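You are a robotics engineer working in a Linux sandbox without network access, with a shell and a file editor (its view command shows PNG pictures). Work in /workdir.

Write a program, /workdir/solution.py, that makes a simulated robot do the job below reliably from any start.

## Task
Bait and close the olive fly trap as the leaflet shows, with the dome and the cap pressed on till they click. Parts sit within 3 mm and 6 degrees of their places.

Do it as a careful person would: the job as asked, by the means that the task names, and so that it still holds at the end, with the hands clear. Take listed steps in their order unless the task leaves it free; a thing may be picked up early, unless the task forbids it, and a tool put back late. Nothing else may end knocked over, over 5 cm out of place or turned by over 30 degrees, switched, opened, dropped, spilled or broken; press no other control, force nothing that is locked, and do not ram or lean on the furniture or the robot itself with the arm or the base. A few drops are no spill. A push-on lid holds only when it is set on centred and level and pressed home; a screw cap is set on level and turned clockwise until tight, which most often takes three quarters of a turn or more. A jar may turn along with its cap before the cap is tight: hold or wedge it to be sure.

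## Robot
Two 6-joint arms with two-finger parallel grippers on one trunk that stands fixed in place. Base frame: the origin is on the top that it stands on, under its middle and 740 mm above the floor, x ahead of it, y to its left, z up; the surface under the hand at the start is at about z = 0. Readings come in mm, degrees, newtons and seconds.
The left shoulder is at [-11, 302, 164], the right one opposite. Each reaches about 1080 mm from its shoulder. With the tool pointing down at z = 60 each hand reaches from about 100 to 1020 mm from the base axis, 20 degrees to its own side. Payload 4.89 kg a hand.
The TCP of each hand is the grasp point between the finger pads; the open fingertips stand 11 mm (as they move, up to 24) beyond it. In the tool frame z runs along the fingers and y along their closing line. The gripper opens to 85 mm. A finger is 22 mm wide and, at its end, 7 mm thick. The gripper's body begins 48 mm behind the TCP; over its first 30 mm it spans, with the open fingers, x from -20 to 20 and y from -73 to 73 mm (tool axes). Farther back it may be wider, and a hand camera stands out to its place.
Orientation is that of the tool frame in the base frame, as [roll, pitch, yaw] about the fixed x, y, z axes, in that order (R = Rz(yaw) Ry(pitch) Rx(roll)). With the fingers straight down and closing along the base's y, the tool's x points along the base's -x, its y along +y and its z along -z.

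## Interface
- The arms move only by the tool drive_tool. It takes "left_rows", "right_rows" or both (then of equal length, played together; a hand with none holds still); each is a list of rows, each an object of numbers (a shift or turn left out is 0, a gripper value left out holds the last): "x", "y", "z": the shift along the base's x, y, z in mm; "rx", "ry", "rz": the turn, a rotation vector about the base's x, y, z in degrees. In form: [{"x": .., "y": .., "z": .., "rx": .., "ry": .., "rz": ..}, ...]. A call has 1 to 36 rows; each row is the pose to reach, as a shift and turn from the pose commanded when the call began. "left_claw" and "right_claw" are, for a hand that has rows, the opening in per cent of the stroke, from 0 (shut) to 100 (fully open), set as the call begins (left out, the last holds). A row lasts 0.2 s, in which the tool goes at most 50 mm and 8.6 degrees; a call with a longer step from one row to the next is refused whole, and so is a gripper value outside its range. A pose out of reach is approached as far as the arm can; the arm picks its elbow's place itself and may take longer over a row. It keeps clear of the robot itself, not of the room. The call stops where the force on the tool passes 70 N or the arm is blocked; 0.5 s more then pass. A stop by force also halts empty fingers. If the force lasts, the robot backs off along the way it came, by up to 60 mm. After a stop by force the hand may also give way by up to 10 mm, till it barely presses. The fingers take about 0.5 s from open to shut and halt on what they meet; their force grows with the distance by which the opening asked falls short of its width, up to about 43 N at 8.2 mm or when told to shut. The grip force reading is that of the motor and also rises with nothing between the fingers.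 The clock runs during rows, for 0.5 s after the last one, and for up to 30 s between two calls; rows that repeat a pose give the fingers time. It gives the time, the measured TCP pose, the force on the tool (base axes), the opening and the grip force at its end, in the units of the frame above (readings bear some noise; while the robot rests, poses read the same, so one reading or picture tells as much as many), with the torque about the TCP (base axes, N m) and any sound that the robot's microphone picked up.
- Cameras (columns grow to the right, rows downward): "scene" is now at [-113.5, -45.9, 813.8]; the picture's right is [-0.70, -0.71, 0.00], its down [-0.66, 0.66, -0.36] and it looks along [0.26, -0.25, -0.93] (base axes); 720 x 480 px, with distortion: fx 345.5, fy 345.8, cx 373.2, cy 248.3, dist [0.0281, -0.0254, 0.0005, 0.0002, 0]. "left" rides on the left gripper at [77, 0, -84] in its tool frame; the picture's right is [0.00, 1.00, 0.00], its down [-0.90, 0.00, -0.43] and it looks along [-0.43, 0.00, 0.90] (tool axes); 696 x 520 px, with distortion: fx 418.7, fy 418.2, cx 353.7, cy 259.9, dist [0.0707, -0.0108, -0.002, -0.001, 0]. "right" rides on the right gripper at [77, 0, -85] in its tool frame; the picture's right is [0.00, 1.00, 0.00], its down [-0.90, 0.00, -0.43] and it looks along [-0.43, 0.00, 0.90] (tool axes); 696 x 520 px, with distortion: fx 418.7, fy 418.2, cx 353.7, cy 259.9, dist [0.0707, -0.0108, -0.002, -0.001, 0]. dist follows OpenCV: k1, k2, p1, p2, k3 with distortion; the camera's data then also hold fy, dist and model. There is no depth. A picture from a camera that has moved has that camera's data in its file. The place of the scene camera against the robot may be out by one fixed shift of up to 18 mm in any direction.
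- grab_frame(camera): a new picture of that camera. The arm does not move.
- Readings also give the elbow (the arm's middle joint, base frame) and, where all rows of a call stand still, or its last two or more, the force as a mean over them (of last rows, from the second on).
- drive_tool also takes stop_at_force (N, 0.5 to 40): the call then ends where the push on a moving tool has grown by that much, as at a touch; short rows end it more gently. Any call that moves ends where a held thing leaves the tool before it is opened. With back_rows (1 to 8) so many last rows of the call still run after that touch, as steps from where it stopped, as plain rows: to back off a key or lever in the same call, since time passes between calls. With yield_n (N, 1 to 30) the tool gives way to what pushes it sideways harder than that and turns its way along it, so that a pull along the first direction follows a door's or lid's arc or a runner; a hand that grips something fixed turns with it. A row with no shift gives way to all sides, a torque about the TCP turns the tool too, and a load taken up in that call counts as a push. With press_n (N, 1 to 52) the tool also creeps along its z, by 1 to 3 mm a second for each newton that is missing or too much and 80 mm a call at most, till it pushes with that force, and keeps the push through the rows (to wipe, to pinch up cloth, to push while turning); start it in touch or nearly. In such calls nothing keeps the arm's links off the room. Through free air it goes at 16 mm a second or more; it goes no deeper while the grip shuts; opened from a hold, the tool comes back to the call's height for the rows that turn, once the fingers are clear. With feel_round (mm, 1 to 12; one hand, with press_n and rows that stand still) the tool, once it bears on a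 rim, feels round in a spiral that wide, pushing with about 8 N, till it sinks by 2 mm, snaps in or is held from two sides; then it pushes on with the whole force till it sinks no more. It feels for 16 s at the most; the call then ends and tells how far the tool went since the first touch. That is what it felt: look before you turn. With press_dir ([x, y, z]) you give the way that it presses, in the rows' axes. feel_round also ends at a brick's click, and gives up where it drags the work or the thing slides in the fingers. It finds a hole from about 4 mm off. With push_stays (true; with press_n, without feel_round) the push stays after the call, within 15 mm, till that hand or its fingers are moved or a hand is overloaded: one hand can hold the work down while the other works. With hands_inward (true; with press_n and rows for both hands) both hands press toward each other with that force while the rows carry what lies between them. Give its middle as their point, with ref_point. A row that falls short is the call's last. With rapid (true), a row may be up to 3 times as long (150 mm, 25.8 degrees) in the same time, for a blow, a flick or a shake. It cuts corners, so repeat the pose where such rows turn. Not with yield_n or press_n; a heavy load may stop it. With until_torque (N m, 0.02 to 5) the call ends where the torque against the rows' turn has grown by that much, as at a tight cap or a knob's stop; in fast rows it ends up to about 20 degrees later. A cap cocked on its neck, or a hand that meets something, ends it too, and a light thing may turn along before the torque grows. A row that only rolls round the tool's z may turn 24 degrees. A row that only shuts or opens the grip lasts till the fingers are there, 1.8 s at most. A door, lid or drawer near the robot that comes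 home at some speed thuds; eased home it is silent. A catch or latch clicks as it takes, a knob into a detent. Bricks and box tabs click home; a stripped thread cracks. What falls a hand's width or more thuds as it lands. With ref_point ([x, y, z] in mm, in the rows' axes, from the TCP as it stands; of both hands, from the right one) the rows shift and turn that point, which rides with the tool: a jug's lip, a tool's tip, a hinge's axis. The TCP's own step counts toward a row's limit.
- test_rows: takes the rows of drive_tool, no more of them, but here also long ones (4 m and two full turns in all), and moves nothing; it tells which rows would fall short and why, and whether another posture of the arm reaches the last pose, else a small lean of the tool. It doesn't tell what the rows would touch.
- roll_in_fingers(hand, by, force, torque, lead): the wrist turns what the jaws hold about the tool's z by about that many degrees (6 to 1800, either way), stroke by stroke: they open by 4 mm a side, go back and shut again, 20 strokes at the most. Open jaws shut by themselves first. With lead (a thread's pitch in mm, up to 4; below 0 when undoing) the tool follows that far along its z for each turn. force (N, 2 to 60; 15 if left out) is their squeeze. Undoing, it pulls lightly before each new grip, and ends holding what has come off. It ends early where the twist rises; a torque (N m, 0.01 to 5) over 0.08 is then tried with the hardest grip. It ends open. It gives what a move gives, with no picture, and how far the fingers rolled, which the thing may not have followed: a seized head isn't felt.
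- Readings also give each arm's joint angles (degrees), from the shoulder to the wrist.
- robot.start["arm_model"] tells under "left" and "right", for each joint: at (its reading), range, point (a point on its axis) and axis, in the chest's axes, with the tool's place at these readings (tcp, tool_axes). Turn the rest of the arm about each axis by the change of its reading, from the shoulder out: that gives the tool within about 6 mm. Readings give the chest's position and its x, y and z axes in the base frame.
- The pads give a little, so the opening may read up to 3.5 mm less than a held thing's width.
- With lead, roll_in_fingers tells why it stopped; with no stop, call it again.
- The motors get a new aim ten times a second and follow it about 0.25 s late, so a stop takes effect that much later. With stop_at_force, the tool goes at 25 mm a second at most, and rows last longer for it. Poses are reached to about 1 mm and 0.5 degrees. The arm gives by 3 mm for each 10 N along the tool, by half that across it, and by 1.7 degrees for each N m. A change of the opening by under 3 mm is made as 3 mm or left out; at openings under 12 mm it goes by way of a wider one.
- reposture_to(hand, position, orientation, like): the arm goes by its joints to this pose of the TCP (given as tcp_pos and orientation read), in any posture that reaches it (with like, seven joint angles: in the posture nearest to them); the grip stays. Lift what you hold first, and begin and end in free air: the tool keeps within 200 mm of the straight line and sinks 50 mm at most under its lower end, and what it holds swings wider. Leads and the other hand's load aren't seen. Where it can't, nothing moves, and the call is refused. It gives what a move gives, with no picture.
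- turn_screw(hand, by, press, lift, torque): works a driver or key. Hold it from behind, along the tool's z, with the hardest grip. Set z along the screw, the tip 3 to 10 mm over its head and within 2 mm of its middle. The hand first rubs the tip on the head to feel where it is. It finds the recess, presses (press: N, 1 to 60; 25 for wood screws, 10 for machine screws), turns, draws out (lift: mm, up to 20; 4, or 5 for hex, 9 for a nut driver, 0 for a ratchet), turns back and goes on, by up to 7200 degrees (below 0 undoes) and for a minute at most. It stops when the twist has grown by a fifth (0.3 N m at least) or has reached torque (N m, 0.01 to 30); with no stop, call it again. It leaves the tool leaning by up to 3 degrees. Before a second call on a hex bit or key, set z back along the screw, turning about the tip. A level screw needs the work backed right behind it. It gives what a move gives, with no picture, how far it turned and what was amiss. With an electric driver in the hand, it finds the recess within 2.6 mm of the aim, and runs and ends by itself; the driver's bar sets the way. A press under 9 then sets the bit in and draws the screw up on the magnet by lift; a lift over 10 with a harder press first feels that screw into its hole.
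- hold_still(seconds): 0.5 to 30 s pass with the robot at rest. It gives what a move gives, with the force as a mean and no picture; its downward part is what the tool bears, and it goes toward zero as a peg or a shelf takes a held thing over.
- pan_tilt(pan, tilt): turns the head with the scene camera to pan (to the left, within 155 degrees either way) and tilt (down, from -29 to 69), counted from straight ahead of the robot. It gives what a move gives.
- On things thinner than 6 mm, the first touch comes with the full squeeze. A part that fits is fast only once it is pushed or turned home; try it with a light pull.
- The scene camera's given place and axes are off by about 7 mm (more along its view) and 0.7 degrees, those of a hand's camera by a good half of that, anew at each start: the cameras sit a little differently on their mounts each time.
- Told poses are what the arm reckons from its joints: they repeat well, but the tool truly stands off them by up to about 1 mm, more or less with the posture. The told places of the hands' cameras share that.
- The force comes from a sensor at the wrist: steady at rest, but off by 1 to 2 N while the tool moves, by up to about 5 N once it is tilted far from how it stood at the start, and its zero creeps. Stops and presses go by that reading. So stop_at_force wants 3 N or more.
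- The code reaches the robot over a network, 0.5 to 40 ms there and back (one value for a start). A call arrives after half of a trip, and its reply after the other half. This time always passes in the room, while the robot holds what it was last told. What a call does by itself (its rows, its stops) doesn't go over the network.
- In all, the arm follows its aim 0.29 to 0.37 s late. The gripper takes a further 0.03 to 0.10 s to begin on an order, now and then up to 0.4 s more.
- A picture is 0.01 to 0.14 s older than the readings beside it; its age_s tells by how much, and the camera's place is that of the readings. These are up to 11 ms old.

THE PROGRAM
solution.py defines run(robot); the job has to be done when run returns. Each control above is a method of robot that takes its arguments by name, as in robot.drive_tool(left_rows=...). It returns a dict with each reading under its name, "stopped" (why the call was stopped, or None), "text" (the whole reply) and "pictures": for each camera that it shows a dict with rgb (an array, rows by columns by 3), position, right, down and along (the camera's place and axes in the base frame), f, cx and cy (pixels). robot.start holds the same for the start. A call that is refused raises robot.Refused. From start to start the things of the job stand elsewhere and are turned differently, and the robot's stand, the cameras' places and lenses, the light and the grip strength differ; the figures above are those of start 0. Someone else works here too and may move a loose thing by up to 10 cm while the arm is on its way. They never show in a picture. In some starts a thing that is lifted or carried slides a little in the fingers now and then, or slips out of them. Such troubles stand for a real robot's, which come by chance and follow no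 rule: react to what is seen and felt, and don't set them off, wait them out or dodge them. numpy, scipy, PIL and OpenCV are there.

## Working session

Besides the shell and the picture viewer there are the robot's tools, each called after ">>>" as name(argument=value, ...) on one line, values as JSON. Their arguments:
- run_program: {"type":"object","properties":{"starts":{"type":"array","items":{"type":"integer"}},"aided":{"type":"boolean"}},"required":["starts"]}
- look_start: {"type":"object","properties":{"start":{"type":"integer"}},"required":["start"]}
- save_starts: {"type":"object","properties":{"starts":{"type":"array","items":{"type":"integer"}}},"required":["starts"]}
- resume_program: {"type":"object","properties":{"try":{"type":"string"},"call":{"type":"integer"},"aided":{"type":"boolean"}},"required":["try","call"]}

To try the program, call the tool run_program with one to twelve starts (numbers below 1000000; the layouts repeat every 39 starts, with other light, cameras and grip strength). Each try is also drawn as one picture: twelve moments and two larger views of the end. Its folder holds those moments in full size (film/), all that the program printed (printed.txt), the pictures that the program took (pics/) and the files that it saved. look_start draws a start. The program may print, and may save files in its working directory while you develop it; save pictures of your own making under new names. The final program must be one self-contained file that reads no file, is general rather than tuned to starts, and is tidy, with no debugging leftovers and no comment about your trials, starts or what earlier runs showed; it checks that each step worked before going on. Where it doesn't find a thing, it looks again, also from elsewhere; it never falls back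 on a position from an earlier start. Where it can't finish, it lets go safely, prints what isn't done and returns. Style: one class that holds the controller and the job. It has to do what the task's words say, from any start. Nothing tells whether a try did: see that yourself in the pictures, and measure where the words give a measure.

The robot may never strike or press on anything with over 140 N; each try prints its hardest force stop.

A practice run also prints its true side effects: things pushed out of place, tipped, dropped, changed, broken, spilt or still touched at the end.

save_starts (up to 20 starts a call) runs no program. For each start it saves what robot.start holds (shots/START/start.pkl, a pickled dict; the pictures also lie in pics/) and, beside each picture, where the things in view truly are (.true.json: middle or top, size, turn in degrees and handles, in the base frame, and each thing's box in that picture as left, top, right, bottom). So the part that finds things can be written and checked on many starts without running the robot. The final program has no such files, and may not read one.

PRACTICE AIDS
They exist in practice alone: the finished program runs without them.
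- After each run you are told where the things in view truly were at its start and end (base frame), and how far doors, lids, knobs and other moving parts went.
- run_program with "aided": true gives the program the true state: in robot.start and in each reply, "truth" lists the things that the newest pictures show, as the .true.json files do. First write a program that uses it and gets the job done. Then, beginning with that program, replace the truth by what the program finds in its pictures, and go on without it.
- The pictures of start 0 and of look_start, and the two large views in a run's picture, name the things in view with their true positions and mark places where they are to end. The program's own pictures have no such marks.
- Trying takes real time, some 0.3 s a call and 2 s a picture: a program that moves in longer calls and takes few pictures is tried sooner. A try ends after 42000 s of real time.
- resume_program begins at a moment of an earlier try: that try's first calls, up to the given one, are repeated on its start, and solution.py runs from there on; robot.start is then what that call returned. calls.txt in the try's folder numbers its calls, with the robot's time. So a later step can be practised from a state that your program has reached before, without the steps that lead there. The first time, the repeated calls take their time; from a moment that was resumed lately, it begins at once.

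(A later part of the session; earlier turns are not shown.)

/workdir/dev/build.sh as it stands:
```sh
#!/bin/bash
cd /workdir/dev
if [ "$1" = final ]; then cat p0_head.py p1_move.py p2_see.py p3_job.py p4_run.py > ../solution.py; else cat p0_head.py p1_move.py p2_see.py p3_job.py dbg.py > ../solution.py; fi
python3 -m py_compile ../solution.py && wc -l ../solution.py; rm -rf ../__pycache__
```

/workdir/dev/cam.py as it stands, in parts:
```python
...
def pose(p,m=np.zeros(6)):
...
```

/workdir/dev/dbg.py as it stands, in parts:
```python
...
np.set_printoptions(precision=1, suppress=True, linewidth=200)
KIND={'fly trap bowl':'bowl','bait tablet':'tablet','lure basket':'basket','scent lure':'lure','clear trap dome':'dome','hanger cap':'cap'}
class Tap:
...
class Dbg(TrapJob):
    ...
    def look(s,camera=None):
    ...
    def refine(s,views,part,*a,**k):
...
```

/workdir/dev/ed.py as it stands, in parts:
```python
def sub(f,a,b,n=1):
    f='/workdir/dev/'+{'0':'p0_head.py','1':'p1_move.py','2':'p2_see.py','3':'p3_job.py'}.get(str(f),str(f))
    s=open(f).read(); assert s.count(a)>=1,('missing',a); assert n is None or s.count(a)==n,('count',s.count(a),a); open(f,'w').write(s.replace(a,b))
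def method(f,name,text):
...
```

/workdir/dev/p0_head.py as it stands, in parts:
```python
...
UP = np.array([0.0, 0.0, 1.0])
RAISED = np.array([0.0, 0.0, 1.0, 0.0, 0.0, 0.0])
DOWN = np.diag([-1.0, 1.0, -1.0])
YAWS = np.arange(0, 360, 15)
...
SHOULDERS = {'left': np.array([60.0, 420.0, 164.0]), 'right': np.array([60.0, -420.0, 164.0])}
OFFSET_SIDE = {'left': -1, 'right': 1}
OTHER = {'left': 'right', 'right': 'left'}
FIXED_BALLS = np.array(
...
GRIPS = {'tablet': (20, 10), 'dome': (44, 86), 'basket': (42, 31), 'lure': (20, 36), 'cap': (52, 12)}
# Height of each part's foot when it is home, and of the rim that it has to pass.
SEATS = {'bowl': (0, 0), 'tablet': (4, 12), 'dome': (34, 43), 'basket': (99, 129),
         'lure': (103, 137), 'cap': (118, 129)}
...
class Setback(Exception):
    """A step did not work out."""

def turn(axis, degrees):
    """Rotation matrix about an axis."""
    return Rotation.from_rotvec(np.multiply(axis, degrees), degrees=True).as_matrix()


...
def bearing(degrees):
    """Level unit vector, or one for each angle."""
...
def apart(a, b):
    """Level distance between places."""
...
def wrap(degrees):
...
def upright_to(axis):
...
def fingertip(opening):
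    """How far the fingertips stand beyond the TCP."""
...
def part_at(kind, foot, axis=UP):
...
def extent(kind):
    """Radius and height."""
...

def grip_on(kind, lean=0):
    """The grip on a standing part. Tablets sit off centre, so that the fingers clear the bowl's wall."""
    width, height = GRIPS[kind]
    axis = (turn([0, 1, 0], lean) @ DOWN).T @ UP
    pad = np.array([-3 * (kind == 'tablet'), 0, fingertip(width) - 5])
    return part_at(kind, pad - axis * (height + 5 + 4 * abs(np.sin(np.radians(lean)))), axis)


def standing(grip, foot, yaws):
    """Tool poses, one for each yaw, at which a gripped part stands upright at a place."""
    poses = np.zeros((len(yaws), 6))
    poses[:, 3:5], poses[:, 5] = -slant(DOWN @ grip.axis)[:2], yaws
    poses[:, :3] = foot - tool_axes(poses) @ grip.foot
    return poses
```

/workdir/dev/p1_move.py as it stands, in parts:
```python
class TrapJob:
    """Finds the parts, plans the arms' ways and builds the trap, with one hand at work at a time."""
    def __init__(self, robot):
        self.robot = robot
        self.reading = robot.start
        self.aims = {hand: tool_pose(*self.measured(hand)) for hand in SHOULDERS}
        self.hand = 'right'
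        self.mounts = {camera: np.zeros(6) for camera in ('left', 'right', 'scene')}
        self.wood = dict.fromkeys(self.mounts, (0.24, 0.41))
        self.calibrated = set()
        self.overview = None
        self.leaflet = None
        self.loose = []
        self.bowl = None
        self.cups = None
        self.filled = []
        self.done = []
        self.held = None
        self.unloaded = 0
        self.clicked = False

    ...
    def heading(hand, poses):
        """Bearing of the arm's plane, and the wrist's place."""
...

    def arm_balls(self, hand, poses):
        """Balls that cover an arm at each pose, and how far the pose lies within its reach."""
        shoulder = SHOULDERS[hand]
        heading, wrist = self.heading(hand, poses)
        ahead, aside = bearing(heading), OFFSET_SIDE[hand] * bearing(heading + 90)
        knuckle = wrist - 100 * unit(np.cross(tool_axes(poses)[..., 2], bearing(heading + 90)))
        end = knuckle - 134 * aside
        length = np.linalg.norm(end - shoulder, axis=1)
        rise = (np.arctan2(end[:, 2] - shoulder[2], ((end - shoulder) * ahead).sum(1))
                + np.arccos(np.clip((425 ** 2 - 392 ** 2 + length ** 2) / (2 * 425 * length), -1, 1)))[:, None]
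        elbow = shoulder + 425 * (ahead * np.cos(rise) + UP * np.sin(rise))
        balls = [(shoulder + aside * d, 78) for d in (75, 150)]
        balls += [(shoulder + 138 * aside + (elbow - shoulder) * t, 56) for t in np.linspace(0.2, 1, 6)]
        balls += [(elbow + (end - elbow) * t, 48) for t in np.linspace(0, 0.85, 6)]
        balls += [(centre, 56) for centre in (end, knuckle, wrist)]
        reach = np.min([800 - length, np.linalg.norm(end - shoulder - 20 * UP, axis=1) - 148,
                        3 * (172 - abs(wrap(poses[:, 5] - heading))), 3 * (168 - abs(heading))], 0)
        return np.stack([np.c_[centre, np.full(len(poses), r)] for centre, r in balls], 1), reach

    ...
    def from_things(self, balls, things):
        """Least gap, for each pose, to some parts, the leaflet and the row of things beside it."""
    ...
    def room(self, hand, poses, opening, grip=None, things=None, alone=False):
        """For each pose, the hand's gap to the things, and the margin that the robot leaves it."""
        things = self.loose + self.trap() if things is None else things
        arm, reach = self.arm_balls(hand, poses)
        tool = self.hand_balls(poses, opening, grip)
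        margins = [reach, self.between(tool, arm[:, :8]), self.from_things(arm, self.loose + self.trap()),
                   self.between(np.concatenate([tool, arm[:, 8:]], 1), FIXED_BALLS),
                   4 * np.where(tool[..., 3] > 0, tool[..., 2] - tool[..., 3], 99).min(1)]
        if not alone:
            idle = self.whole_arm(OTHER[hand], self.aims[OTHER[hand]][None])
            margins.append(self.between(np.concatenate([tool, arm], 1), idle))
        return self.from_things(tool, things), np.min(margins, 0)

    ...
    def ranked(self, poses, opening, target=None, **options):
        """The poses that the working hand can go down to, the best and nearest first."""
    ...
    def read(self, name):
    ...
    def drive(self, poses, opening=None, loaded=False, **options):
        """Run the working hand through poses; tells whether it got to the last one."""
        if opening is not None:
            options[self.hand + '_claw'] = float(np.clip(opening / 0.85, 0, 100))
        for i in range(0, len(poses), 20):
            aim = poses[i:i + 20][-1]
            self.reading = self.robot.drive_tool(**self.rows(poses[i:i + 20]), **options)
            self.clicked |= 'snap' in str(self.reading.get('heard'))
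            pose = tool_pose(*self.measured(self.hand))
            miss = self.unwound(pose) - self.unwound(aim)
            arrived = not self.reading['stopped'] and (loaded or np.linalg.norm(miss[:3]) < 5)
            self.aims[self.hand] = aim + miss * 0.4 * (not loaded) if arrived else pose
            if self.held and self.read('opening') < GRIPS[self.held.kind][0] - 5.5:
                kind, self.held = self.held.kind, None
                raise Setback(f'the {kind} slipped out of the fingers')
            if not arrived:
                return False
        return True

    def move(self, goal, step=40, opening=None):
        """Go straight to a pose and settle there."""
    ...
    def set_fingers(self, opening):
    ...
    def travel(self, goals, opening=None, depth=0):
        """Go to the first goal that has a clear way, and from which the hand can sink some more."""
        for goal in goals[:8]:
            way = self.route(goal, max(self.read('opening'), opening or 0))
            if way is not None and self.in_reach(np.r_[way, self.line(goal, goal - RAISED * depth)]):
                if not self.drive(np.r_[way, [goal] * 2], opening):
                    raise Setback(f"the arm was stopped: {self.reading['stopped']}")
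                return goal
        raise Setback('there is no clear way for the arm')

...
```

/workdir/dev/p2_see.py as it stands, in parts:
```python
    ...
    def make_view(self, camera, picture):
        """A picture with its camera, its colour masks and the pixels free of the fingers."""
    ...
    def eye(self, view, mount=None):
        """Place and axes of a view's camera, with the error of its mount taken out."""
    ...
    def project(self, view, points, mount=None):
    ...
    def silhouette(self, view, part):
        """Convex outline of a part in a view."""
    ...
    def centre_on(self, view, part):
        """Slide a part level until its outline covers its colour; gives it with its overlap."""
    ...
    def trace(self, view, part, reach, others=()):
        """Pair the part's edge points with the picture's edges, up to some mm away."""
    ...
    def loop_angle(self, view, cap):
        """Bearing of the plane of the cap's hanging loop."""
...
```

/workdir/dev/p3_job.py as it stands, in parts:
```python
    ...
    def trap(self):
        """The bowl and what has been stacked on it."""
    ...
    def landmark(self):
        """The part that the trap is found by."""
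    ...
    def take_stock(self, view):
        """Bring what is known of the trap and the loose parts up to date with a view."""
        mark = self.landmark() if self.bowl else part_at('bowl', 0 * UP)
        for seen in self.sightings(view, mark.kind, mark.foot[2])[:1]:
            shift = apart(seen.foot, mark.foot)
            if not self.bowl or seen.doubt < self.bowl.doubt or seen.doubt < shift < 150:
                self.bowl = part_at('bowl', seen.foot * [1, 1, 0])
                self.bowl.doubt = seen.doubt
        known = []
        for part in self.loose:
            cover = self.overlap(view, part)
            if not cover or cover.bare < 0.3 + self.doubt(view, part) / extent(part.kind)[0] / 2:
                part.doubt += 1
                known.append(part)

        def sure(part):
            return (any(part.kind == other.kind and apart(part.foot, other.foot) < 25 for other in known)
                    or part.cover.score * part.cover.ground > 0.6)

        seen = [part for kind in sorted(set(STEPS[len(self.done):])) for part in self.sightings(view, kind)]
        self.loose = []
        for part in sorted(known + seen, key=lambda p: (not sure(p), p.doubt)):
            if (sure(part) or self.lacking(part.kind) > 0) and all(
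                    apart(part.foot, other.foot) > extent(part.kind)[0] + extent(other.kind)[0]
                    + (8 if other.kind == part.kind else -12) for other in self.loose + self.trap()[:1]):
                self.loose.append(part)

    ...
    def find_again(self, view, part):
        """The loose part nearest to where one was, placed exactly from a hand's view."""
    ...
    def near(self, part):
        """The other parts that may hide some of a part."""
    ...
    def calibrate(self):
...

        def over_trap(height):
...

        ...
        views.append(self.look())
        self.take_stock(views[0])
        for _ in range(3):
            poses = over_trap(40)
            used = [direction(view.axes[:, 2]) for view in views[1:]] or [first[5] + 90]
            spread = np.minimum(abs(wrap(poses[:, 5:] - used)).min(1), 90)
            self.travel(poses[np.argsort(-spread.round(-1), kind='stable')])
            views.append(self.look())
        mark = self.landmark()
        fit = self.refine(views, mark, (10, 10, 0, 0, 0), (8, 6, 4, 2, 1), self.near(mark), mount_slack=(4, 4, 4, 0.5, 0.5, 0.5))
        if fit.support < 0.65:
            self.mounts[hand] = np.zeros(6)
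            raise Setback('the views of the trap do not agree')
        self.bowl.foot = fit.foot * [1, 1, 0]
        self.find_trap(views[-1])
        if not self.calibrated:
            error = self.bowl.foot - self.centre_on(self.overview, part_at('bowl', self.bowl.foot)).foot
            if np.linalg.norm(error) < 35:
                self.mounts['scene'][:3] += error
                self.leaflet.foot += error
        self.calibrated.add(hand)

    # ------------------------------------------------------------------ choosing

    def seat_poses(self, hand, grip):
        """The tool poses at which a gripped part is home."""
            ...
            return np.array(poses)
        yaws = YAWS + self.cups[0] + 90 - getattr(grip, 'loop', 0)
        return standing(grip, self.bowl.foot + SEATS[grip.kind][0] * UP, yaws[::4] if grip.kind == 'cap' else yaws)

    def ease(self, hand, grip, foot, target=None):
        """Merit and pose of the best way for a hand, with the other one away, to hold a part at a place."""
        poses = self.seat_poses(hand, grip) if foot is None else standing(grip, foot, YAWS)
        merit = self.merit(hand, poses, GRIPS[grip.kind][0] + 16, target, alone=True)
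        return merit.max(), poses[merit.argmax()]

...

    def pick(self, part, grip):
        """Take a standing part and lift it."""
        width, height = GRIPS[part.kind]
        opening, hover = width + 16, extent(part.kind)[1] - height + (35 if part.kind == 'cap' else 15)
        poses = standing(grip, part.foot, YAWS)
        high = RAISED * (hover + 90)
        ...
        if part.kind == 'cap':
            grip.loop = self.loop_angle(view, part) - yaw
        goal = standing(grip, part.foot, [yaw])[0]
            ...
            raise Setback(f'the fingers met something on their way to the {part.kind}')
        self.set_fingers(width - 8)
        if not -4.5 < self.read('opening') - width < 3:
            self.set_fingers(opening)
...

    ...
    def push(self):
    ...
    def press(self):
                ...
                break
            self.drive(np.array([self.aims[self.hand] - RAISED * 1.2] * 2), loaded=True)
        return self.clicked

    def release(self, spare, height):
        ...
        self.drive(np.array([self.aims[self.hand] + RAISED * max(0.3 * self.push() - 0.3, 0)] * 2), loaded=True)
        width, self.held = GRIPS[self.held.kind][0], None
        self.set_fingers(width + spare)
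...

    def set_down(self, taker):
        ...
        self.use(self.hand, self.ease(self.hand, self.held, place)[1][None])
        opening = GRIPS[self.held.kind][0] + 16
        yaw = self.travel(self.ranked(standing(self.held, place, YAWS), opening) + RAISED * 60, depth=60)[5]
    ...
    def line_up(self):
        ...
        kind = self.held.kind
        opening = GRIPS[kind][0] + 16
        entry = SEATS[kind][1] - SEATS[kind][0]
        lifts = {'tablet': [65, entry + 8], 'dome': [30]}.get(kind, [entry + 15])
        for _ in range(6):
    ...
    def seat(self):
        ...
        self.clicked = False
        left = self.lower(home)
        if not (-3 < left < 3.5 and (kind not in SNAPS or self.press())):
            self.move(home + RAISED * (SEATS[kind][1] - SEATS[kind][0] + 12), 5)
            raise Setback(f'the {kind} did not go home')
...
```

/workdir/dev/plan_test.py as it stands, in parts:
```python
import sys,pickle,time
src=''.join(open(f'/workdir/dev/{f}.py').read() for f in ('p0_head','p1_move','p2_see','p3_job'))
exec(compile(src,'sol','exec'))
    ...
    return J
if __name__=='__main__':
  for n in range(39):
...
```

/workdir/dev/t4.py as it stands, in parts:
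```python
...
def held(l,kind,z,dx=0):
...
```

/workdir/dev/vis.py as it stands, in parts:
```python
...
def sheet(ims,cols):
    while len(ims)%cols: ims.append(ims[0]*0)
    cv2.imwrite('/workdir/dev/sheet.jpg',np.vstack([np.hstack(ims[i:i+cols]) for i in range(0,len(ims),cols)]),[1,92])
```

```bash
cd /workdir; awk '/STEP.*dome/{p=1} p' runs/017_start3/dbg.txt | grep -v "fit cup\|stock" | cut -c1-170 | awk '!/ n2 / || /snap/ || /F \[[^]]*, [-0-9.]*, ([2-9]|[1-9][0-9])\./' | head -120
```

```text
STEP right dome #113
USE right right  #113
PICK right dome dome #113
  #115 t137.5 r n11 [142.7, -185.1, 222.2] [179.7, -0.1, -14.8] F [-0.2, 0.8, -0.3] o 60.5 0.0  
LOOK 22 right #116 bowl[154,29,22] tablet[168,-13,15] tablet[182,63,15] tablet[111,37,15] basket[318,232,19] lure[340,-74,22] dome[142,-185,48] cap[379,-292,29]
   fit dome [ 143.3 -185.4    0. ] d [ 2.1 -0.3  0. ] tilt [0. 0.] sup 0.89 n282
  #118 t139.9 r n7 [143.3, -185.9, 132.3] [179.7, -0.1, -14.8] F [-0.1, 0.3, 0.4] o 60.5 0.0  
LOOK 23 right #119 bowl[154,29,22] tablet[168,-13,15] tablet[182,63,15] tablet[111,37,15] basket[318,232,19] lure[340,-74,22] dome[142,-185,48] cap[379,-292,29]
   fit dome [ 143.5 -185.2    0. ] d [0.2 0.2 0. ] tilt [0. 0.] sup 0.82 n257
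  #121 t143.5 r n8 [143.5, -184.6, 108.5] [-179.8, 0.0, -15.3] F [0.0, -0.1, 0.0] o 60.5 0.1  
  #122 t145.1 r n4 [143.5, -184.3, 108.7] [-179.9, 0.0, -14.8] F [0.0, 0.6, 1.2] o 44.0 55.7  
SEAT right #123
  #125 t149.2 r n11 [272.9, -25.1, 171.4] [-179.9, 0.2, -25.1] F [0.0, 0.3, -1.0] o 44.0 55.8  
LOOK 24 right #126 bowl[154,29,22] tablet[168,-13,15] tablet[182,63,15] tablet[111,37,15] basket[318,232,19] lure[340,-74,22] dome[272,-25,111] cap[379,-292,29]
FIT_HELD right  #126
   fit dome [272.6 -25.1  62.8] d [ 0.  -0.3 -0.3] tilt [-0.1  0.4] sup 0.78 n186
   held [  0.1   0.3 108.6] [ 0.3 -0.1]
   fit bowl [154.2  29.3   0. ] d [-0.8 -0.4  0. ] tilt [0. 0.] sup 0.67 n150
  #128 t151.7 r n8 [153.4, 29.3, 172.7] [-179.7, 0.2, -27.1] F [0.5, 0.3, -0.9] o 44.0 55.7  
  #129 t153.4 r n5 [153.5, 29.5, 157.5] [-179.7, 0.2, -27.1] F [0.1, 0.2, -0.6] o 44.0 55.9  
LOWER right  #129
  #137 t162.1 r n2 [153.4, 29.1, 143.7] [-179.7, -0.1, -27.1] F [-0.3, -0.4, 4.7] o 44.0 56.0  
   -> lower 1.1330140369750836 push 5.3
PRESS right #137
  #138 t163.1 r n2 [153.6, 29.4, 143.6] [-179.7, -0.2, -27.1] F [-0.6, -0.8, 7.2] o 44.0 55.9  
  #139 t164.2 r n2 [153.7, 29.5, 143.4] [-179.7, -0.2, -27.1] F [-0.8, -1.3, 10.1] o 44.0 56.0  
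  #140 t165.3 r n2 [153.8, 29.6, 143.4] [-179.7, -0.2, -27.1] F [-1.3, -2.7, 12.6] o 44.0 55.5  
  #141 t166.4 r n2 [153.9, 29.6, 143.3] [-179.8, -0.3, -27.1] F [-1.6, -3.3, 15.6] o 44.0 55.6  
  #142 t167.5 r n2 [154.0, 29.7, 143.3] [-179.8, -0.3, -27.1] F [-2.4, -4.0, 20.5] o 44.0 55.6  
  #143 t168.6 r n2 [154.0, 29.5, 143.2] [-179.7, -0.2, -27.1] F [-2.5, -2.3, 22.7] o 44.0 55.4  
  #144 t169.7 r n2 [154.2, 29.9, 143.0] [-179.7, -0.3, -27.1] F [-2.5, -4.1, 24.8] o 44.0 56.1  
  #145 t170.7 r n2 [153.8, 29.2, 142.4] [-179.5, -0.3, -27.1] F [-2.6, -5.5, 25.8] o 44.0 55.7 snap 
   -> press True push 26.4
  #146 t171.8 r n2 [153.7, 29.2, 142.4] [-179.4, -0.3, -27.1] F [-0.6, -1.5, 8.4] o 44.0 55.9  
  #147 t173.9 r n4 [153.7, 29.1, 142.4] [-179.4, -0.3, -27.1] F [0.5, 0.1, 0.2] o 58.1 0.1  
  #148 t175.4 r n4 [154.0, 29.6, 189.6] [-179.4, -0.3, -27.1] F [0.6, 0.0, -0.4] o 58.1 0.2  
LOOK 25 right #149 bowl[153,29,22] tablet[168,-12,15] tablet[182,63,15] tablet[110,37,15] basket[318,232,19] lure[340,-74,22] dome[153,29,82] cap[379,-292,29]
   fit dome [154.4  29.3  34. ] d [0.2 0.1 0. ] tilt [0. 0.] sup 0.87 n269
   fit dome [154.2  29.4  33.8] d [-0.1  0.  -0.2] tilt [0.  0.2] sup 0.87 n271
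STEP right basket #149
USE right right  #149
PICK right basket basket #149
  #151 t179.7 r n17 [318.7, 231.1, 165.0] [179.9, -0.3, -120.0] F [-0.6, 0.1, 0.2] o 58.1 0.1  
LOOK 26 right #152 bowl[153,29,22] tablet[168,-12,15] tablet[182,63,15] tablet[110,37,15] basket[318,232,19] lure[340,-74,22] dome[153,29,82] cap[379,-292,29]
   fit basket [318.7 231.7   0. ] d [-0.4 -0.7  0. ] tilt [0. 0.] sup 0.75 n102
  #154 t182.0 r n7 [318.7, 231.3, 75.2] [-179.9, 0.2, -120.0] F [0.4, 0.1, 0.0] o 58.1 0.1  
LOOK 27 right #155 bowl[153,29,22] tablet[168,-12,15] tablet[182,63,15] tablet[110,37,15] basket[318,232,19] lure[340,-74,22] dome[153,29,82] cap[379,-292,29]
   fit basket [319.  231.7   0. ] d [0.4 0.  0. ] tilt [0. 0.] sup 0.91 n131
  #157 t185.5 r n7 [318.7, 232.3, 53.2] [-179.9, 0.2, -120.0] F [0.0, 0.4, 0.7] o 58.1 0.0  
  #158 t187.1 r n4 [319.0, 231.8, 53.5] [179.7, -0.1, -120.0] F [0.1, 0.3, 0.4] o 40.5 44.4  
SEAT right #159
  #161 t191.8 r n14 [154.3, 29.9, 197.5] [-180.0, -0.3, -132.0] F [0.3, 0.3, 0.1] o 40.5 44.2  
LOOK 28 right #162 bowl[153,29,22] tablet[168,-12,15] tablet[182,63,15] tablet[110,37,15] basket[153,29,163] lure[340,-74,22] dome[153,29,82] cap[379,-292,29]
FIT_HELD right  #162
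   fit basket [154.1  28.3 143.9] d [-0.  -1.3 -0.1] tilt [-0.7  0.6] sup 0.88 n106
   held [ 1.  -0.9 53.6] [-0.   0.6]
   fit dome [154.3  29.5  34. ] d [-0.   0.2  0. ] tilt [0. 0.] sup 0.93 n212
  #163 t193.2 r n3 [153.9, 29.9, 188.7] [-179.9, 0.5, -131.9] F [-0.1, 0.3, 0.3] o 40.5 44.3  
LOWER right  #163
  #181 t212.8 r n2 [153.9, 30.6, 153.2] [179.7, 0.7, -132.0] F [-0.6, 1.3, 3.1] o 40.5 44.9  
   -> lower 0.5677516260346636 push 2.8
  #183 t215.5 r n4 [153.9, 30.5, 153.2] [179.8, 0.8, -131.9] F [-0.1, 0.2, 0.6] o 56.7 0.1  
  #184 t217.0 r n4 [153.7, 30.3, 203.2] [179.8, 0.8, -131.9] F [-0.5, 0.0, -0.6] o 56.7 0.2  
LOOK 29 right #185 bowl[153,29,22] tablet[168,-12,15] tablet[182,63,15] tablet[110,37,15] basket[153,30,118] lure[340,-74,22] dome[153,29,82] cap[379,-292,29]
   fit dome [154.6  29.6  34. ] d [0.3 0.  0. ] tilt [0. 0.] sup 0.89 n178
   fit basket [154.6  29.7  98.3] d [-0.   0.1 -0.7] tilt [-0.4  0.3] sup 0.91 n115
STEP right lure #185
USE right right  #185
PICK right lure lure #185
  #187 t220.2 r n10 [341.1, -73.9, 173.0] [-179.9, 0.1, -135.0] F [-0.5, 0.5, -0.3] o 35.6 0.0  
LOOK 30 right #188 bowl[153,29,22] tablet[168,-12,15] tablet[182,63,15] tablet[110,37,15] basket[153,30,118] lure[340,-74,22] dome[153,29,82] cap[379,-292,29]
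   fit lure [341.  -74.4   0. ] d [-0.1 -0.   0. ] tilt [0. 0.] sup 0.94 n83
  #190 t222.5 r n7 [341.1, -74.1, 83.4] [-179.9, 0.2, -135.0] F [0.1, 0.8, 0.7] o 35.6 0.0  
LOOK 31 right #191 bowl[153,29,22] tablet[168,-12,15] tablet[182,63,15] tablet[110,37,15] basket[153,30,118] lure[340,-74,22] dome[153,29,82] cap[379,-292,29]
   fit lure [341.  -74.2   0. ] d [-0.   0.1  0. ] tilt [0. 0.] sup 0.98 n86
  #193 t225.8 r n7 [340.4, -74.2, 60.2] [-179.9, 0.1, -135.0] F [-0.1, 0.1, 0.4] o 35.6 0.0  
  #194 t227.5 r n4 [340.6, -74.1, 60.4] [179.8, -0.2, -135.1] F [0.2, 0.3, 0.5] o 19.7 56.6  
SEAT right #195
  #197 t231.9 r n13 [154.3, 29.4, 212.4] [-179.9, 0.1, -147.0] F [0.2, 0.4, 0.2] o 19.7 57.3  
LOOK 32 right #198 bowl[153,29,22] tablet[168,-12,15] tablet[182,63,15] tablet[110,37,15] basket[153,30,118] lure[154,29,174] dome[153,29,82] cap[379,-292,29]
FIT_HELD right  #198
   fit lure [154.9  28.8 152. ] d [ 0.5 -0.5  0.1] tilt [-0.1  0.1] sup 1.00 n50
   held [-0.1 -0.7 60.4] [0.1 0.2]
   fit dome [154.6  29.6  34. ] d [-0.1  0.   0. ] tilt [0. 0.] sup 0.89 n166
  #199 t233.4 r n3 [154.3, 30.4, 203.4] [-179.9, 0.1, -147.0] F [0.2, 0.1, 0.4] o 19.7 57.1  
LOWER right  #199
  #220 t256.2 r n2 [153.8, 30.3, 163.5] [-179.9, 0.2, -147.0] F [-0.7, -0.2, 5.9] o 19.7 56.7  
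   -> lower 0.11290555835194027 push 5.5
  #221 t257.3 r n2 [153.8, 30.3, 163.5] [-179.9, 0.2, -147.0] F [-0.5, 0.1, 3.3] o 19.7 56.5  
  #222 t259.0 r n4 [153.8, 30.3, 163.1] [-179.6, 0.6, -147.0] F [0.1, 0.8, 0.1] o 34.3 0.0  
  #223 t260.5 r n4 [154.0, 29.9, 213.0] [-179.6, 0.6, -147.0] F [0.0, 0.0, -0.3] o 34.3 0.0  
LOOK 33 right #224 bowl[153,29,22] tablet[168,-12,15] tablet[182,63,15] tablet[110,37,15] basket[153,30,118] lure[153,30,125] dome[153,29,82] cap[379,-292,29]
   fit dome [154.4  29.7  34. ] d [-0.1  0.1  0. ] tilt [0. 0.] sup 0.91 n181
   fit lure [154.4  29.4 104.3] d [-0.  -0.2  1.3] tilt [-0.7 -0.2] sup 0.88 n44
STEP right cap #224
USE right right  #224
PICK right cap cap #224
  #226 t264.6 r n14 [381.1, -297.3, 184.7] [179.9, 0.1, -150.1] F [-0.1, 0.5, 0.3] o 68.3 0.1  
LOOK 34 right #227 bowl[153,29,22] tablet[168,-12,15] tablet[182,63,15] tablet[110,37,15] basket[153,30,118] lure[153,30,125] dome[153,29,82] cap[379,-292,29]
   fit cap [ 380.4 -291.9    0. ] d [-1.1 -1.1  0. ] tilt [0. 0.] sup 0.98 n80
  #229 t266.9 r n7 [380.0, -291.2, 94.6] [179.9, 0.1, -150.1] F [0.1, -0.1, 0.3] o 68.3 0.1  
LOOK 35 right #230 bowl[153,29,22] tablet[168,-12,15] tablet[182,63,15] tablet[110,37,15] basket[153,30,118] lure[153,30,125] dome[153,29,82] cap[379,-292,29]
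   fit cap [ 380.8 -292.     0. ] d [ 0.3 -0.2  0. ] tilt [0. 0.] sup 0.99 n81
  #232 t272.2 r n17 [380.2, -291.9, 32.9] [179.9, 0.1, -150.1] F [0.2, 0.2, 0.4] o 68.3 0.0  
  #233 t273.9 r n4 [380.4, -292.1, 33.4] [-180.0, 0.1, -150.1] F [0.0, -0.1, 0.6] o 48.3 29.0  
SEAT right #234
  #236 t280.2 r n19 [154.8, 29.3, 176.5] [179.9, 0.0, -138.0] F [-0.5, -0.1, 0.4] o 52.4 57.1  
LOOK 36 right #237 bowl[153,29,22] tablet[168,-12,15] tablet[182,63,15] tablet[110,37,15] basket[153,30,118] lure[153,30,125] dome[153,29,82] cap[154,29,173]
FIT_HELD right  #237
   fit cap [155.8  29.2 143.3] d [ 1.  -0.1 -0.3] tilt [ 1.  -0.9] sup 0.78 n35
   held [-0.7 -0.8 33.2] [-0.  -1.3]
   fit dome [154.5  29.6  34. ] d [ 0.  -0.1  0. ] tilt [0. 0.] sup 0.78 n134
  #238 t281.6 r n3 [154.2, 30.4, 168.3] [-179.9, -1.3, -138.0] F [0.1, 0.2, 0.1] o 52.4 57.0  
LOWER right  #238
  #247 t291.4 r n2 [154.0, 30.6, 152.3] [179.7, -1.3, -138.0] F [-0.5, -0.6, 5.6] o 52.4 56.6  
   -> lower 1.097888395177847 push 5.5
PRESS right #247
  #248 t292.5 r n2 [154.4, 30.4, 152.2] [179.8, -1.4, -138.0] F [-1.4, -0.8, 8.1] o 52.4 56.3  
  #249 t293.6 r n2 [154.4, 30.6, 152.0] [179.8, -1.4, -138.0] F [-1.9, -1.5, 10.6] o 52.4 56.5  
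  #250 t294.6 r n2 [154.5, 30.3, 151.9] [179.7, -1.3, -138.0] F [-2.3, 0.1, 13.0] o 52.4 57.0  
```

View /workdir/runs/017_start3/film.png

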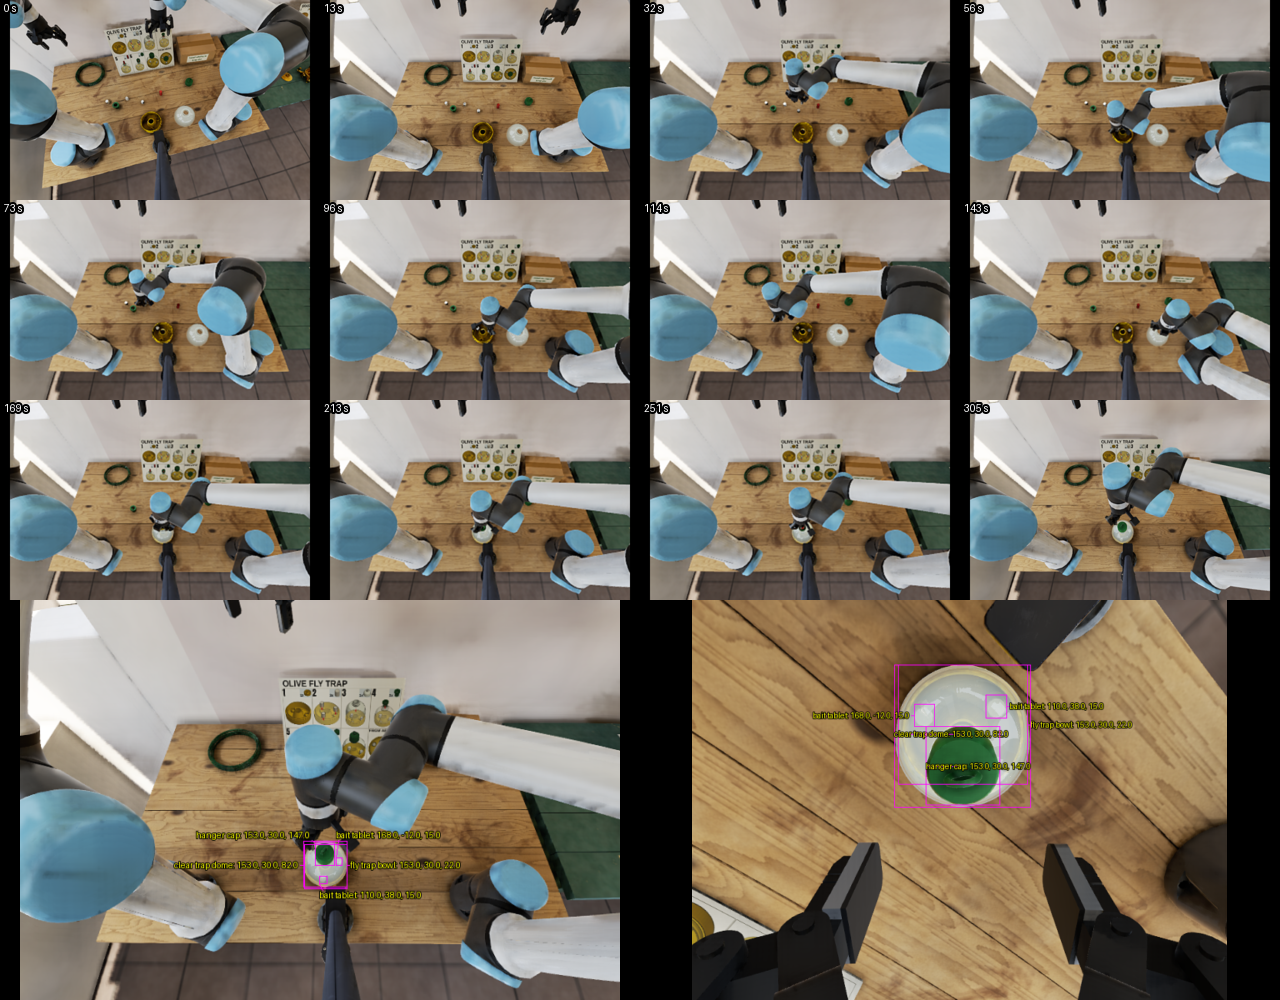

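```bash
cd /workdir/dev; cat > off.py <<'E'
import sys,pickle,time,copy
src=''.join(open(f'/workdir/dev/{f}.py').read() for f in ('p0_head','p1_move','p2_see','p3_job'))
exec(compile(src,'sol','exec'))
np.set_printoptions(precision=2,suppress=True,linewidth=200)
KIND={'fly trap bowl':'bowl','bait tablet':'tablet','lure basket':'basket','scent lure':'lure','clear trap dome':'dome','hanger cap':'cap'}
def log(run):
    import glob
    return pickle.load(open(glob.glob(f'/workdir/runs/{run}*/log.pkl' if 'start' not in run else f'/workdir/runs/{run}/log.pkl')[0],'rb'))
def load(l,J=None):
    if J is None:
        J=TrapJob(SimpleNamespace(start=l['state']))
        for k,v in copy.deepcopy(l['job']).items(): setattr(J,k,v)
    J.reading=l['state']; p=dict(l['pic']); p['rgb']=cv2.imdecode(p['rgb'],1)
    v=J.make_view(l['cam'],p); v.rgb=p['rgb']; v.truth=[(KIND[t['name']],np.array(t['centre'])) for t in l['truth'] or [] if t['name'] in KIND]
    return J,v
def overlay(J,v,parts,size=480,others=()):
    pts=np.concatenate([J.silhouette(v,p) for p in parts]); c=(pts.min(0)+pts.max(0))/2; h=(pts.max(0)-pts.min(0)).max()/2+10; s=size/2/h
    M=np.array([[s,0,size/2-s*c[0]],[0,s,size/2-s*c[1]]]); im=cv2.warpAffine(np.ascontiguousarray(v.rgb[:,:,::-1]),M,(size,size),flags=cv2.INTER_CUBIC)
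    im=(255*(im/255.)**.7).astype(np.uint8)
    for p in parts:
        t=J.trace(v,p,1,[o for o in others if o is not p]); uv=J.project(v,p.foot+t.local@upright_to(p.axis).T)
        for q,m,w in zip(uv,((uv-t.pixels)*t.normals).sum(1),t.weight):
            cv2.circle(im,tuple(((q-c)*s+size/2).round().astype(int)),1,(255,0,0) if abs(m)<1.2 and w>.2 else (255,0,255),-1)
    return im
def sheet(ims,cols):
    while len(ims)%cols: ims.append(ims[0]*0)
    cv2.imwrite('/workdir/dev/sheet.jpg',np.vstack([np.hstack(ims[i:i+cols]) for i in range(0,len(ims),cols)]),[1,90])
if __name__=='__main__':
    # off.py cols scale run:i,j run:k ...
    ims=[]; sc=float(sys.argv[2])
    for a in sys.argv[3:]:
        r,idx=a.split(':'); L=log(r)
        for i in map(int,idx.split(',')):
            im=cv2.resize(np.ascontiguousarray(cv2.imdecode(L[i]['pic']['rgb'],1)[:,:,::-1]),(int(696*sc),int(520*sc)),interpolation=cv2.INTER_AREA)
            cv2.putText(im,f'{r[-7:]}:{i}',(5,16),0,.5,(255,0,255),2); ims.append(im)
    sheet(ims,int(sys.argv[1]))
E
cat > t6.py <<'E'
from off import *
L=log('017_start0')
for idx in ((3,4,5,6),(7,8,9,10)):
  for mode in range(3):
    J,_=load(L[idx[-1]]); J.mounts['right']=np.zeros(6); V=[load(L[i],J)[1] for i in idx]; t=time.time()
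    fit=J.landmark()
    if mode==2:
        seen=np.array([J.centre_on(v,fit).foot for v in V])
        A=np.concatenate([np.c_[np.eye(3),-v.axes] for v in V]); x=np.linalg.lstsq(np.r_[A,np.c_[np.zeros((3,3)),.1*np.eye(3)],[[0,0,9,0,0,0]]],np.r_[seen.ravel(),np.zeros(4)],rcond=None)[0]
        fit=part_at('bowl',x[:3]*[1,1,0]); J.mounts['right'][:3]=x[3:]; print('init',x)
    for k in range(3):
        fit=J.refine(V,fit,(10,10,0,0,0),[(8,6,4,2,1),(12,8,4,2,1),(6,4,2,1)][mode],mount_slack=(4,4,4,.5,.5,.5)); print(mode,k,fit.foot,round(fit.support,2),J.mounts['right'],round(time.time()-t,1))
E
python3 t6.py
```

```text
0 0 [336.53 -51.45   0.  ] 0.58 [ 3.71 -3.04 -4.38 -0.18  0.05 -0.17] 0.4
0 1 [335.35 -49.66   0.  ] 0.9 [ 5.39 -4.02 -5.16 -0.19  0.08 -0.23] 0.7
0 2 [335.35 -49.66   0.  ] 0.9 [ 5.34 -4.02 -5.17 -0.18  0.09 -0.25] 1.0
1 0 [335.36 -49.65   0.  ] 0.9 [ 5.51 -4.   -5.16 -0.18  0.04 -0.15] 0.4
1 1 [335.36 -49.65   0.  ] 0.9 [ 5.46 -4.02 -5.16 -0.19  0.06 -0.18] 0.7
1 2 [335.35 -49.65   0.  ] 0.9 [ 5.42 -4.02 -5.16 -0.19  0.07 -0.21] 1.0
init [336.07 -49.89   0.     5.44  -3.07  -1.45]
2 0 [335.37 -49.64   0.  ] 0.9 [ 5.68 -4.02 -5.14 -0.19 -0.01 -0.04] 0.3
2 1 [335.37 -49.64   0.  ] 0.9 [ 5.63 -4.03 -5.15 -0.19  0.01 -0.08] 0.5
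2 2 [335.36 -49.64   0.  ] 0.9 [ 5.57 -4.02 -5.16 -0.19  0.02 -0.11] 0.8
0 0 [335.79 -49.58   0.  ] 0.76 [ 5.96 -3.65 -5.07 -0.1  -0.23 -0.16] 0.3
0 1 [335.44 -49.66   0.  ] 0.93 [ 6.24 -4.07 -5.22 -0.18 -0.23 -0.05] 0.7
0 2 [335.44 -49.65   0.  ] 0.92 [ 6.35 -4.08 -5.22 -0.19 -0.26  0.04] 1.0
1 0 [335.45 -49.67   0.  ] 0.92 [ 6.18 -4.05 -5.21 -0.18 -0.21 -0.08] 0.3
1 1 [335.44 -49.65   0.  ] 0.92 [ 6.32 -4.08 -5.22 -0.19 -0.25  0.01] 0.7
1 2 [335.43 -49.65   0.  ] 0.92 [ 6.42 -4.07 -5.21 -0.19 -0.28  0.09] 1.0
init [336.16 -49.79   0.     5.6   -3.03  -1.44]
2 0 [335.44 -49.66   0.  ] 0.92 [ 6.3  -4.07 -5.21 -0.19 -0.24  0.  ] 0.3
2 1 [335.43 -49.65   0.  ] 0.92 [ 6.42 -4.07 -5.21 -0.19 -0.28  0.09] 0.5
2 2 [335.42 -49.64   0.  ] 0.92 [ 6.51 -4.07 -5.21 -0.19 -0.3   0.16] 0.8
```

```bash
cd /workdir/dev; python3 - <<'E'
from ed import *
sub(3,'''        mark = self.landmark()
        fit = self.refine(views, mark, (10, 10, 0, 0, 0), (8, 6, 4, 2, 1), self.near(mark), mount_slack=(4, 4, 4, 0.5, 0.5, 0.5))
''','''        fit = self.landmark()
        for _ in range(2):
            fit = self.refine(views, fit, (10, 10, 0, 0, 0), (12, 8, 4, 2, 1), self.near(self.landmark()),
                              mount_slack=(4, 4, 4, 0.4, 0.4, 0.4))
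''')
# grips carry their width
s=open('p0_head.py').read()
a=s.index('def grip_on'); b=s.index('def standing')
s=s[:a]+'''def grip_on(kind, lean=0):
    """The grip on a standing part. Tablets sit off centre, so that the fingers clear the bowl's wall."""
    width, height = (LEANING_GRIPS if lean else GRIPS)[kind]
    axis = (turn([0, 1, 0], lean) @ DOWN).T @ UP
    pad = np.array([-3 * (kind == 'tablet' and not lean), 0, fingertip(width) - 5])
    grip = part_at(kind, pad - axis * (height + 5), axis)
    grip.width, grip.lean, grip.loop = width, lean, 0
    return grip


'''+s[b:]
s=s.replace("# Height of each part's foot when","LEANING_GRIPS = {'tablet': (20, 10), 'dome': (53, 79.5), 'basket': (42, 29), 'lure': (20, 28), 'cap': (52, 14)}\n# Height of each part's foot when")
open('p0_head.py','w').write(s)
sub(1,"GRIPS[self.held.kind][0] - 5.5","self.held.width - 9")
sub(3,"getattr(grip, 'loop', 0)","grip.loop")
sub(3,"GRIPS[grip.kind][0] + 16","grip.width + 16")
sub(3,"width, self.held = GRIPS[self.held.kind][0], None","width, self.held = self.held.width, None")
sub(3,"GRIPS[self.held.kind][0] + 16","self.held.width + 16")
sub(3,"GRIPS[kind][0] + 16","self.held.width + 16")
sub(3,'''        width, height = GRIPS[part.kind]
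        opening, hover = width + 16, extent(part.kind)[1] - height + (35 if part.kind == 'cap' else 15)
''','''        width, opening = grip.width, grip.width + 16
        hover = extent(part.kind)[1] - GRIPS[part.kind][1] + 15 + 20 * (part.kind == 'cap') + 12 * bool(grip.lean)
''')
sub(3,"self.set_fingers(width - 8)","self.set_fingers(width - 12)")
sub(3,"-4.5 < self.read('opening') - width < 3","-8 < self.read('opening') - width < 3")
# shoulder swing
sub(1,'''        balls = [(shoulder + aside * d, 78) for d in (75, 150)]
''','''        balls = [(shoulder + aside * out, HOUSING_RADIUS) for out in HOUSING]
''')
sub(0,"OTHER = {","HOUSING, HOUSING_RADIUS = (75, 150), 78\nOTHER = {")
sub(1,'''        reach = np.min([800 - length, np.linalg.norm(end - shoulder - 20 * UP, axis=1) - 148,
                        3 * (172 - abs(wrap(poses[:, 5] - heading))), 3 * (168 - abs(heading))], 0)
''','''        low, high = self.swing(hand)
        reach = np.min([800 - length, np.linalg.norm(end - shoulder - 20 * UP, axis=1) - 148,
                        3 * (173 - abs(wrap(poses[:, 5] - heading))), 3 * (heading - low), 3 * (high - heading)], 0)
''')
sub(1,'''    def arm_balls(self''','''    def swing(self, hand):
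        """The headings between which an arm can swing before its shoulder's housing meets a tall part."""
        headings = np.r_[self.heading(hand, self.aims[hand])[0], np.arange(-168, 169, 2)]
        centres = SHOULDERS[hand] + OFFSET_SIDE[hand] * bearing(headings + 90)[:, None] * np.array(HOUSING)[:, None]
        gaps = self.from_things(np.insert(centres, 3, HOUSING_RADIUS, 2), self.loose + self.trap())
        blocked = headings[gaps < min(0, gaps[0] - 1)]
        return max(blocked[blocked < headings[0]], default=-168), min(blocked[blocked > headings[0]], default=168)

    def arm_balls(self''')
sub(1,"self.from_things(arm, self.loose + self.trap())","self.from_things(arm[:, 2:], self.loose + self.trap())")
# quicker lowering
method(3,'lower','''
    def lower(self, goal, deep=0):
        """Sink in small steps until the held part bears on something; gives the height left to a pose.

        Below some depth over the pose the part is guided, and the steps may be longer.
        """
        self.unloaded = self.read('ft_force')[2]
        height = self.aims[self.hand][2] - goal[2]
        while height > -3:
            height -= 5 if 7 < height < deep else 2
            if not self.drive(np.array([goal + RAISED * height])) or self.push() > 2.5:
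                break
        return self.read('tcp_pos')[2] - goal[2]
''')
sub(3,"left = self.lower(home)","entry = SEATS[kind][1] - SEATS[kind][0]\n        left = self.lower(home, entry - 6)")
sub(3,"(SEATS[kind][1] - SEATS[kind][0] + 12)","(entry + 12)")
sub(3,"self.drive(np.array([self.aims[self.hand] - RAISED * 1.2] * 2), loaded=True)","self.drive(np.array([self.aims[self.hand] - RAISED * 1.5]), loaded=True)")
# remember ways that proved shut
sub(1,"        self.held = None\n        self.unloaded","        self.barred = []\n        self.held = None\n        self.unloaded")
sub(3,'''        poses = self.seat_poses(hand, grip) if foot is None''','''        if target and any(way == (hand, grip.lean) and apart(place, target.foot) < 25 for way, place in self.barred):
            return -1, None
        poses = self.seat_poses(hand, grip) if foot is None''')
sub(0,'''def turn(axis''','''class NoWay(Setback):
    """The working arm cannot get to where it is needed."""


def turn(axis''')
sub(1,"raise Setback('there is no clear way for the arm')","raise NoWay('there is no clear way for the arm')")
sub(3,'''    def pick(self, part, grip):
        """Take a standing part and lift it."""
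        width, opening = grip.width, grip.width + 16
        hover = extent(part.kind)[1] - GRIPS[part.kind][1] + 15 + 20 * (part.kind == 'cap') + 12 * bool(grip.lean)
        poses''','''    def approach(self, part, grip, hover):
        """Bring the open fingers over a part, looking from high up and from close by; gives it and the pose to grip at."""
        opening = grip.width + 16
        poses''')
sub(3,'''        for _ in range(3):
            aimed = part.foot
            poses = self.ranked(standing(grip, aimed, YAWS), opening, part)
            yaw = self.travel(poses + RAISED * hover, depth=hover)[5]
            view = self.look()
            part = self.find_again(view, part)
            if apart(part.foot, aimed) < 6:
                break
        else:
            raise Setback(f'the {part.kind} does not stay in one place')
        if part.kind == 'cap':
            grip.loop = self.loop_angle(view, part) - yaw
        goal = standing(grip, part.foot, [yaw])[0]
        self.move(goal''','''        for _ in range(3):
            aimed = part.foot
            poses = self.ranked(standing(grip, aimed, YAWS), opening, part)
            yaw = self.travel(poses + RAISED * hover, depth=hover)[5]
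            view = self.look()
            part = self.find_again(view, part)
            if apart(part.foot, aimed) < 6:
                if part.kind == 'cap':
                    grip.loop = self.loop_angle(view, part) - yaw
                return part, standing(grip, part.foot, [yaw])[0]
        raise Setback(f'the {part.kind} does not stay in one place')

    def pick(self, part, grip):
        """Take a part and lift it."""
        width, opening = grip.width, grip.width + 16
        hover = extent(part.kind)[1] - GRIPS[part.kind][1] + 15 + 20 * (part.kind == 'cap') + 12 * bool(grip.lean)
        try:
            part, goal = self.approach(part, grip, hover)
        except NoWay:
            self.barred.append(((self.hand, grip.lean), part.foot))
            raise
        self.move(goal''')
E
./build.sh; python3 plan_test.py | sed -n '8p;20p;39p'
```

```text
1206 ../solution.py
 7 cups 33,32,35/33,32,35 T:35/35 T:35/35 T:35/22 D:35/- B:35/35 L:35/35 C:-/35 top 36/36 35/35
19 cups 33,32,35/24,-,35 T:35/35 T:35/35 T:-/-[('l', -15, '27'), ('l', -30, '28'), ('l', 30, '26'), ('r', -30, '20')] D:-/35 B:-/35 L:35/35 C:28/35 top 35/35 35/35
38 cups 35,32,33/29,-,- T:35/- T:35/35 T:35/35 D:35/35 B:35/35 L:-/32 C:-/-[('l', -30, '34'), ('l', 30, '34'), ('r', -15, '32'), ('r', 15, '35'), ('r', -30, '34'), ('r', 30, '35')] top 35/35 35/35
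```

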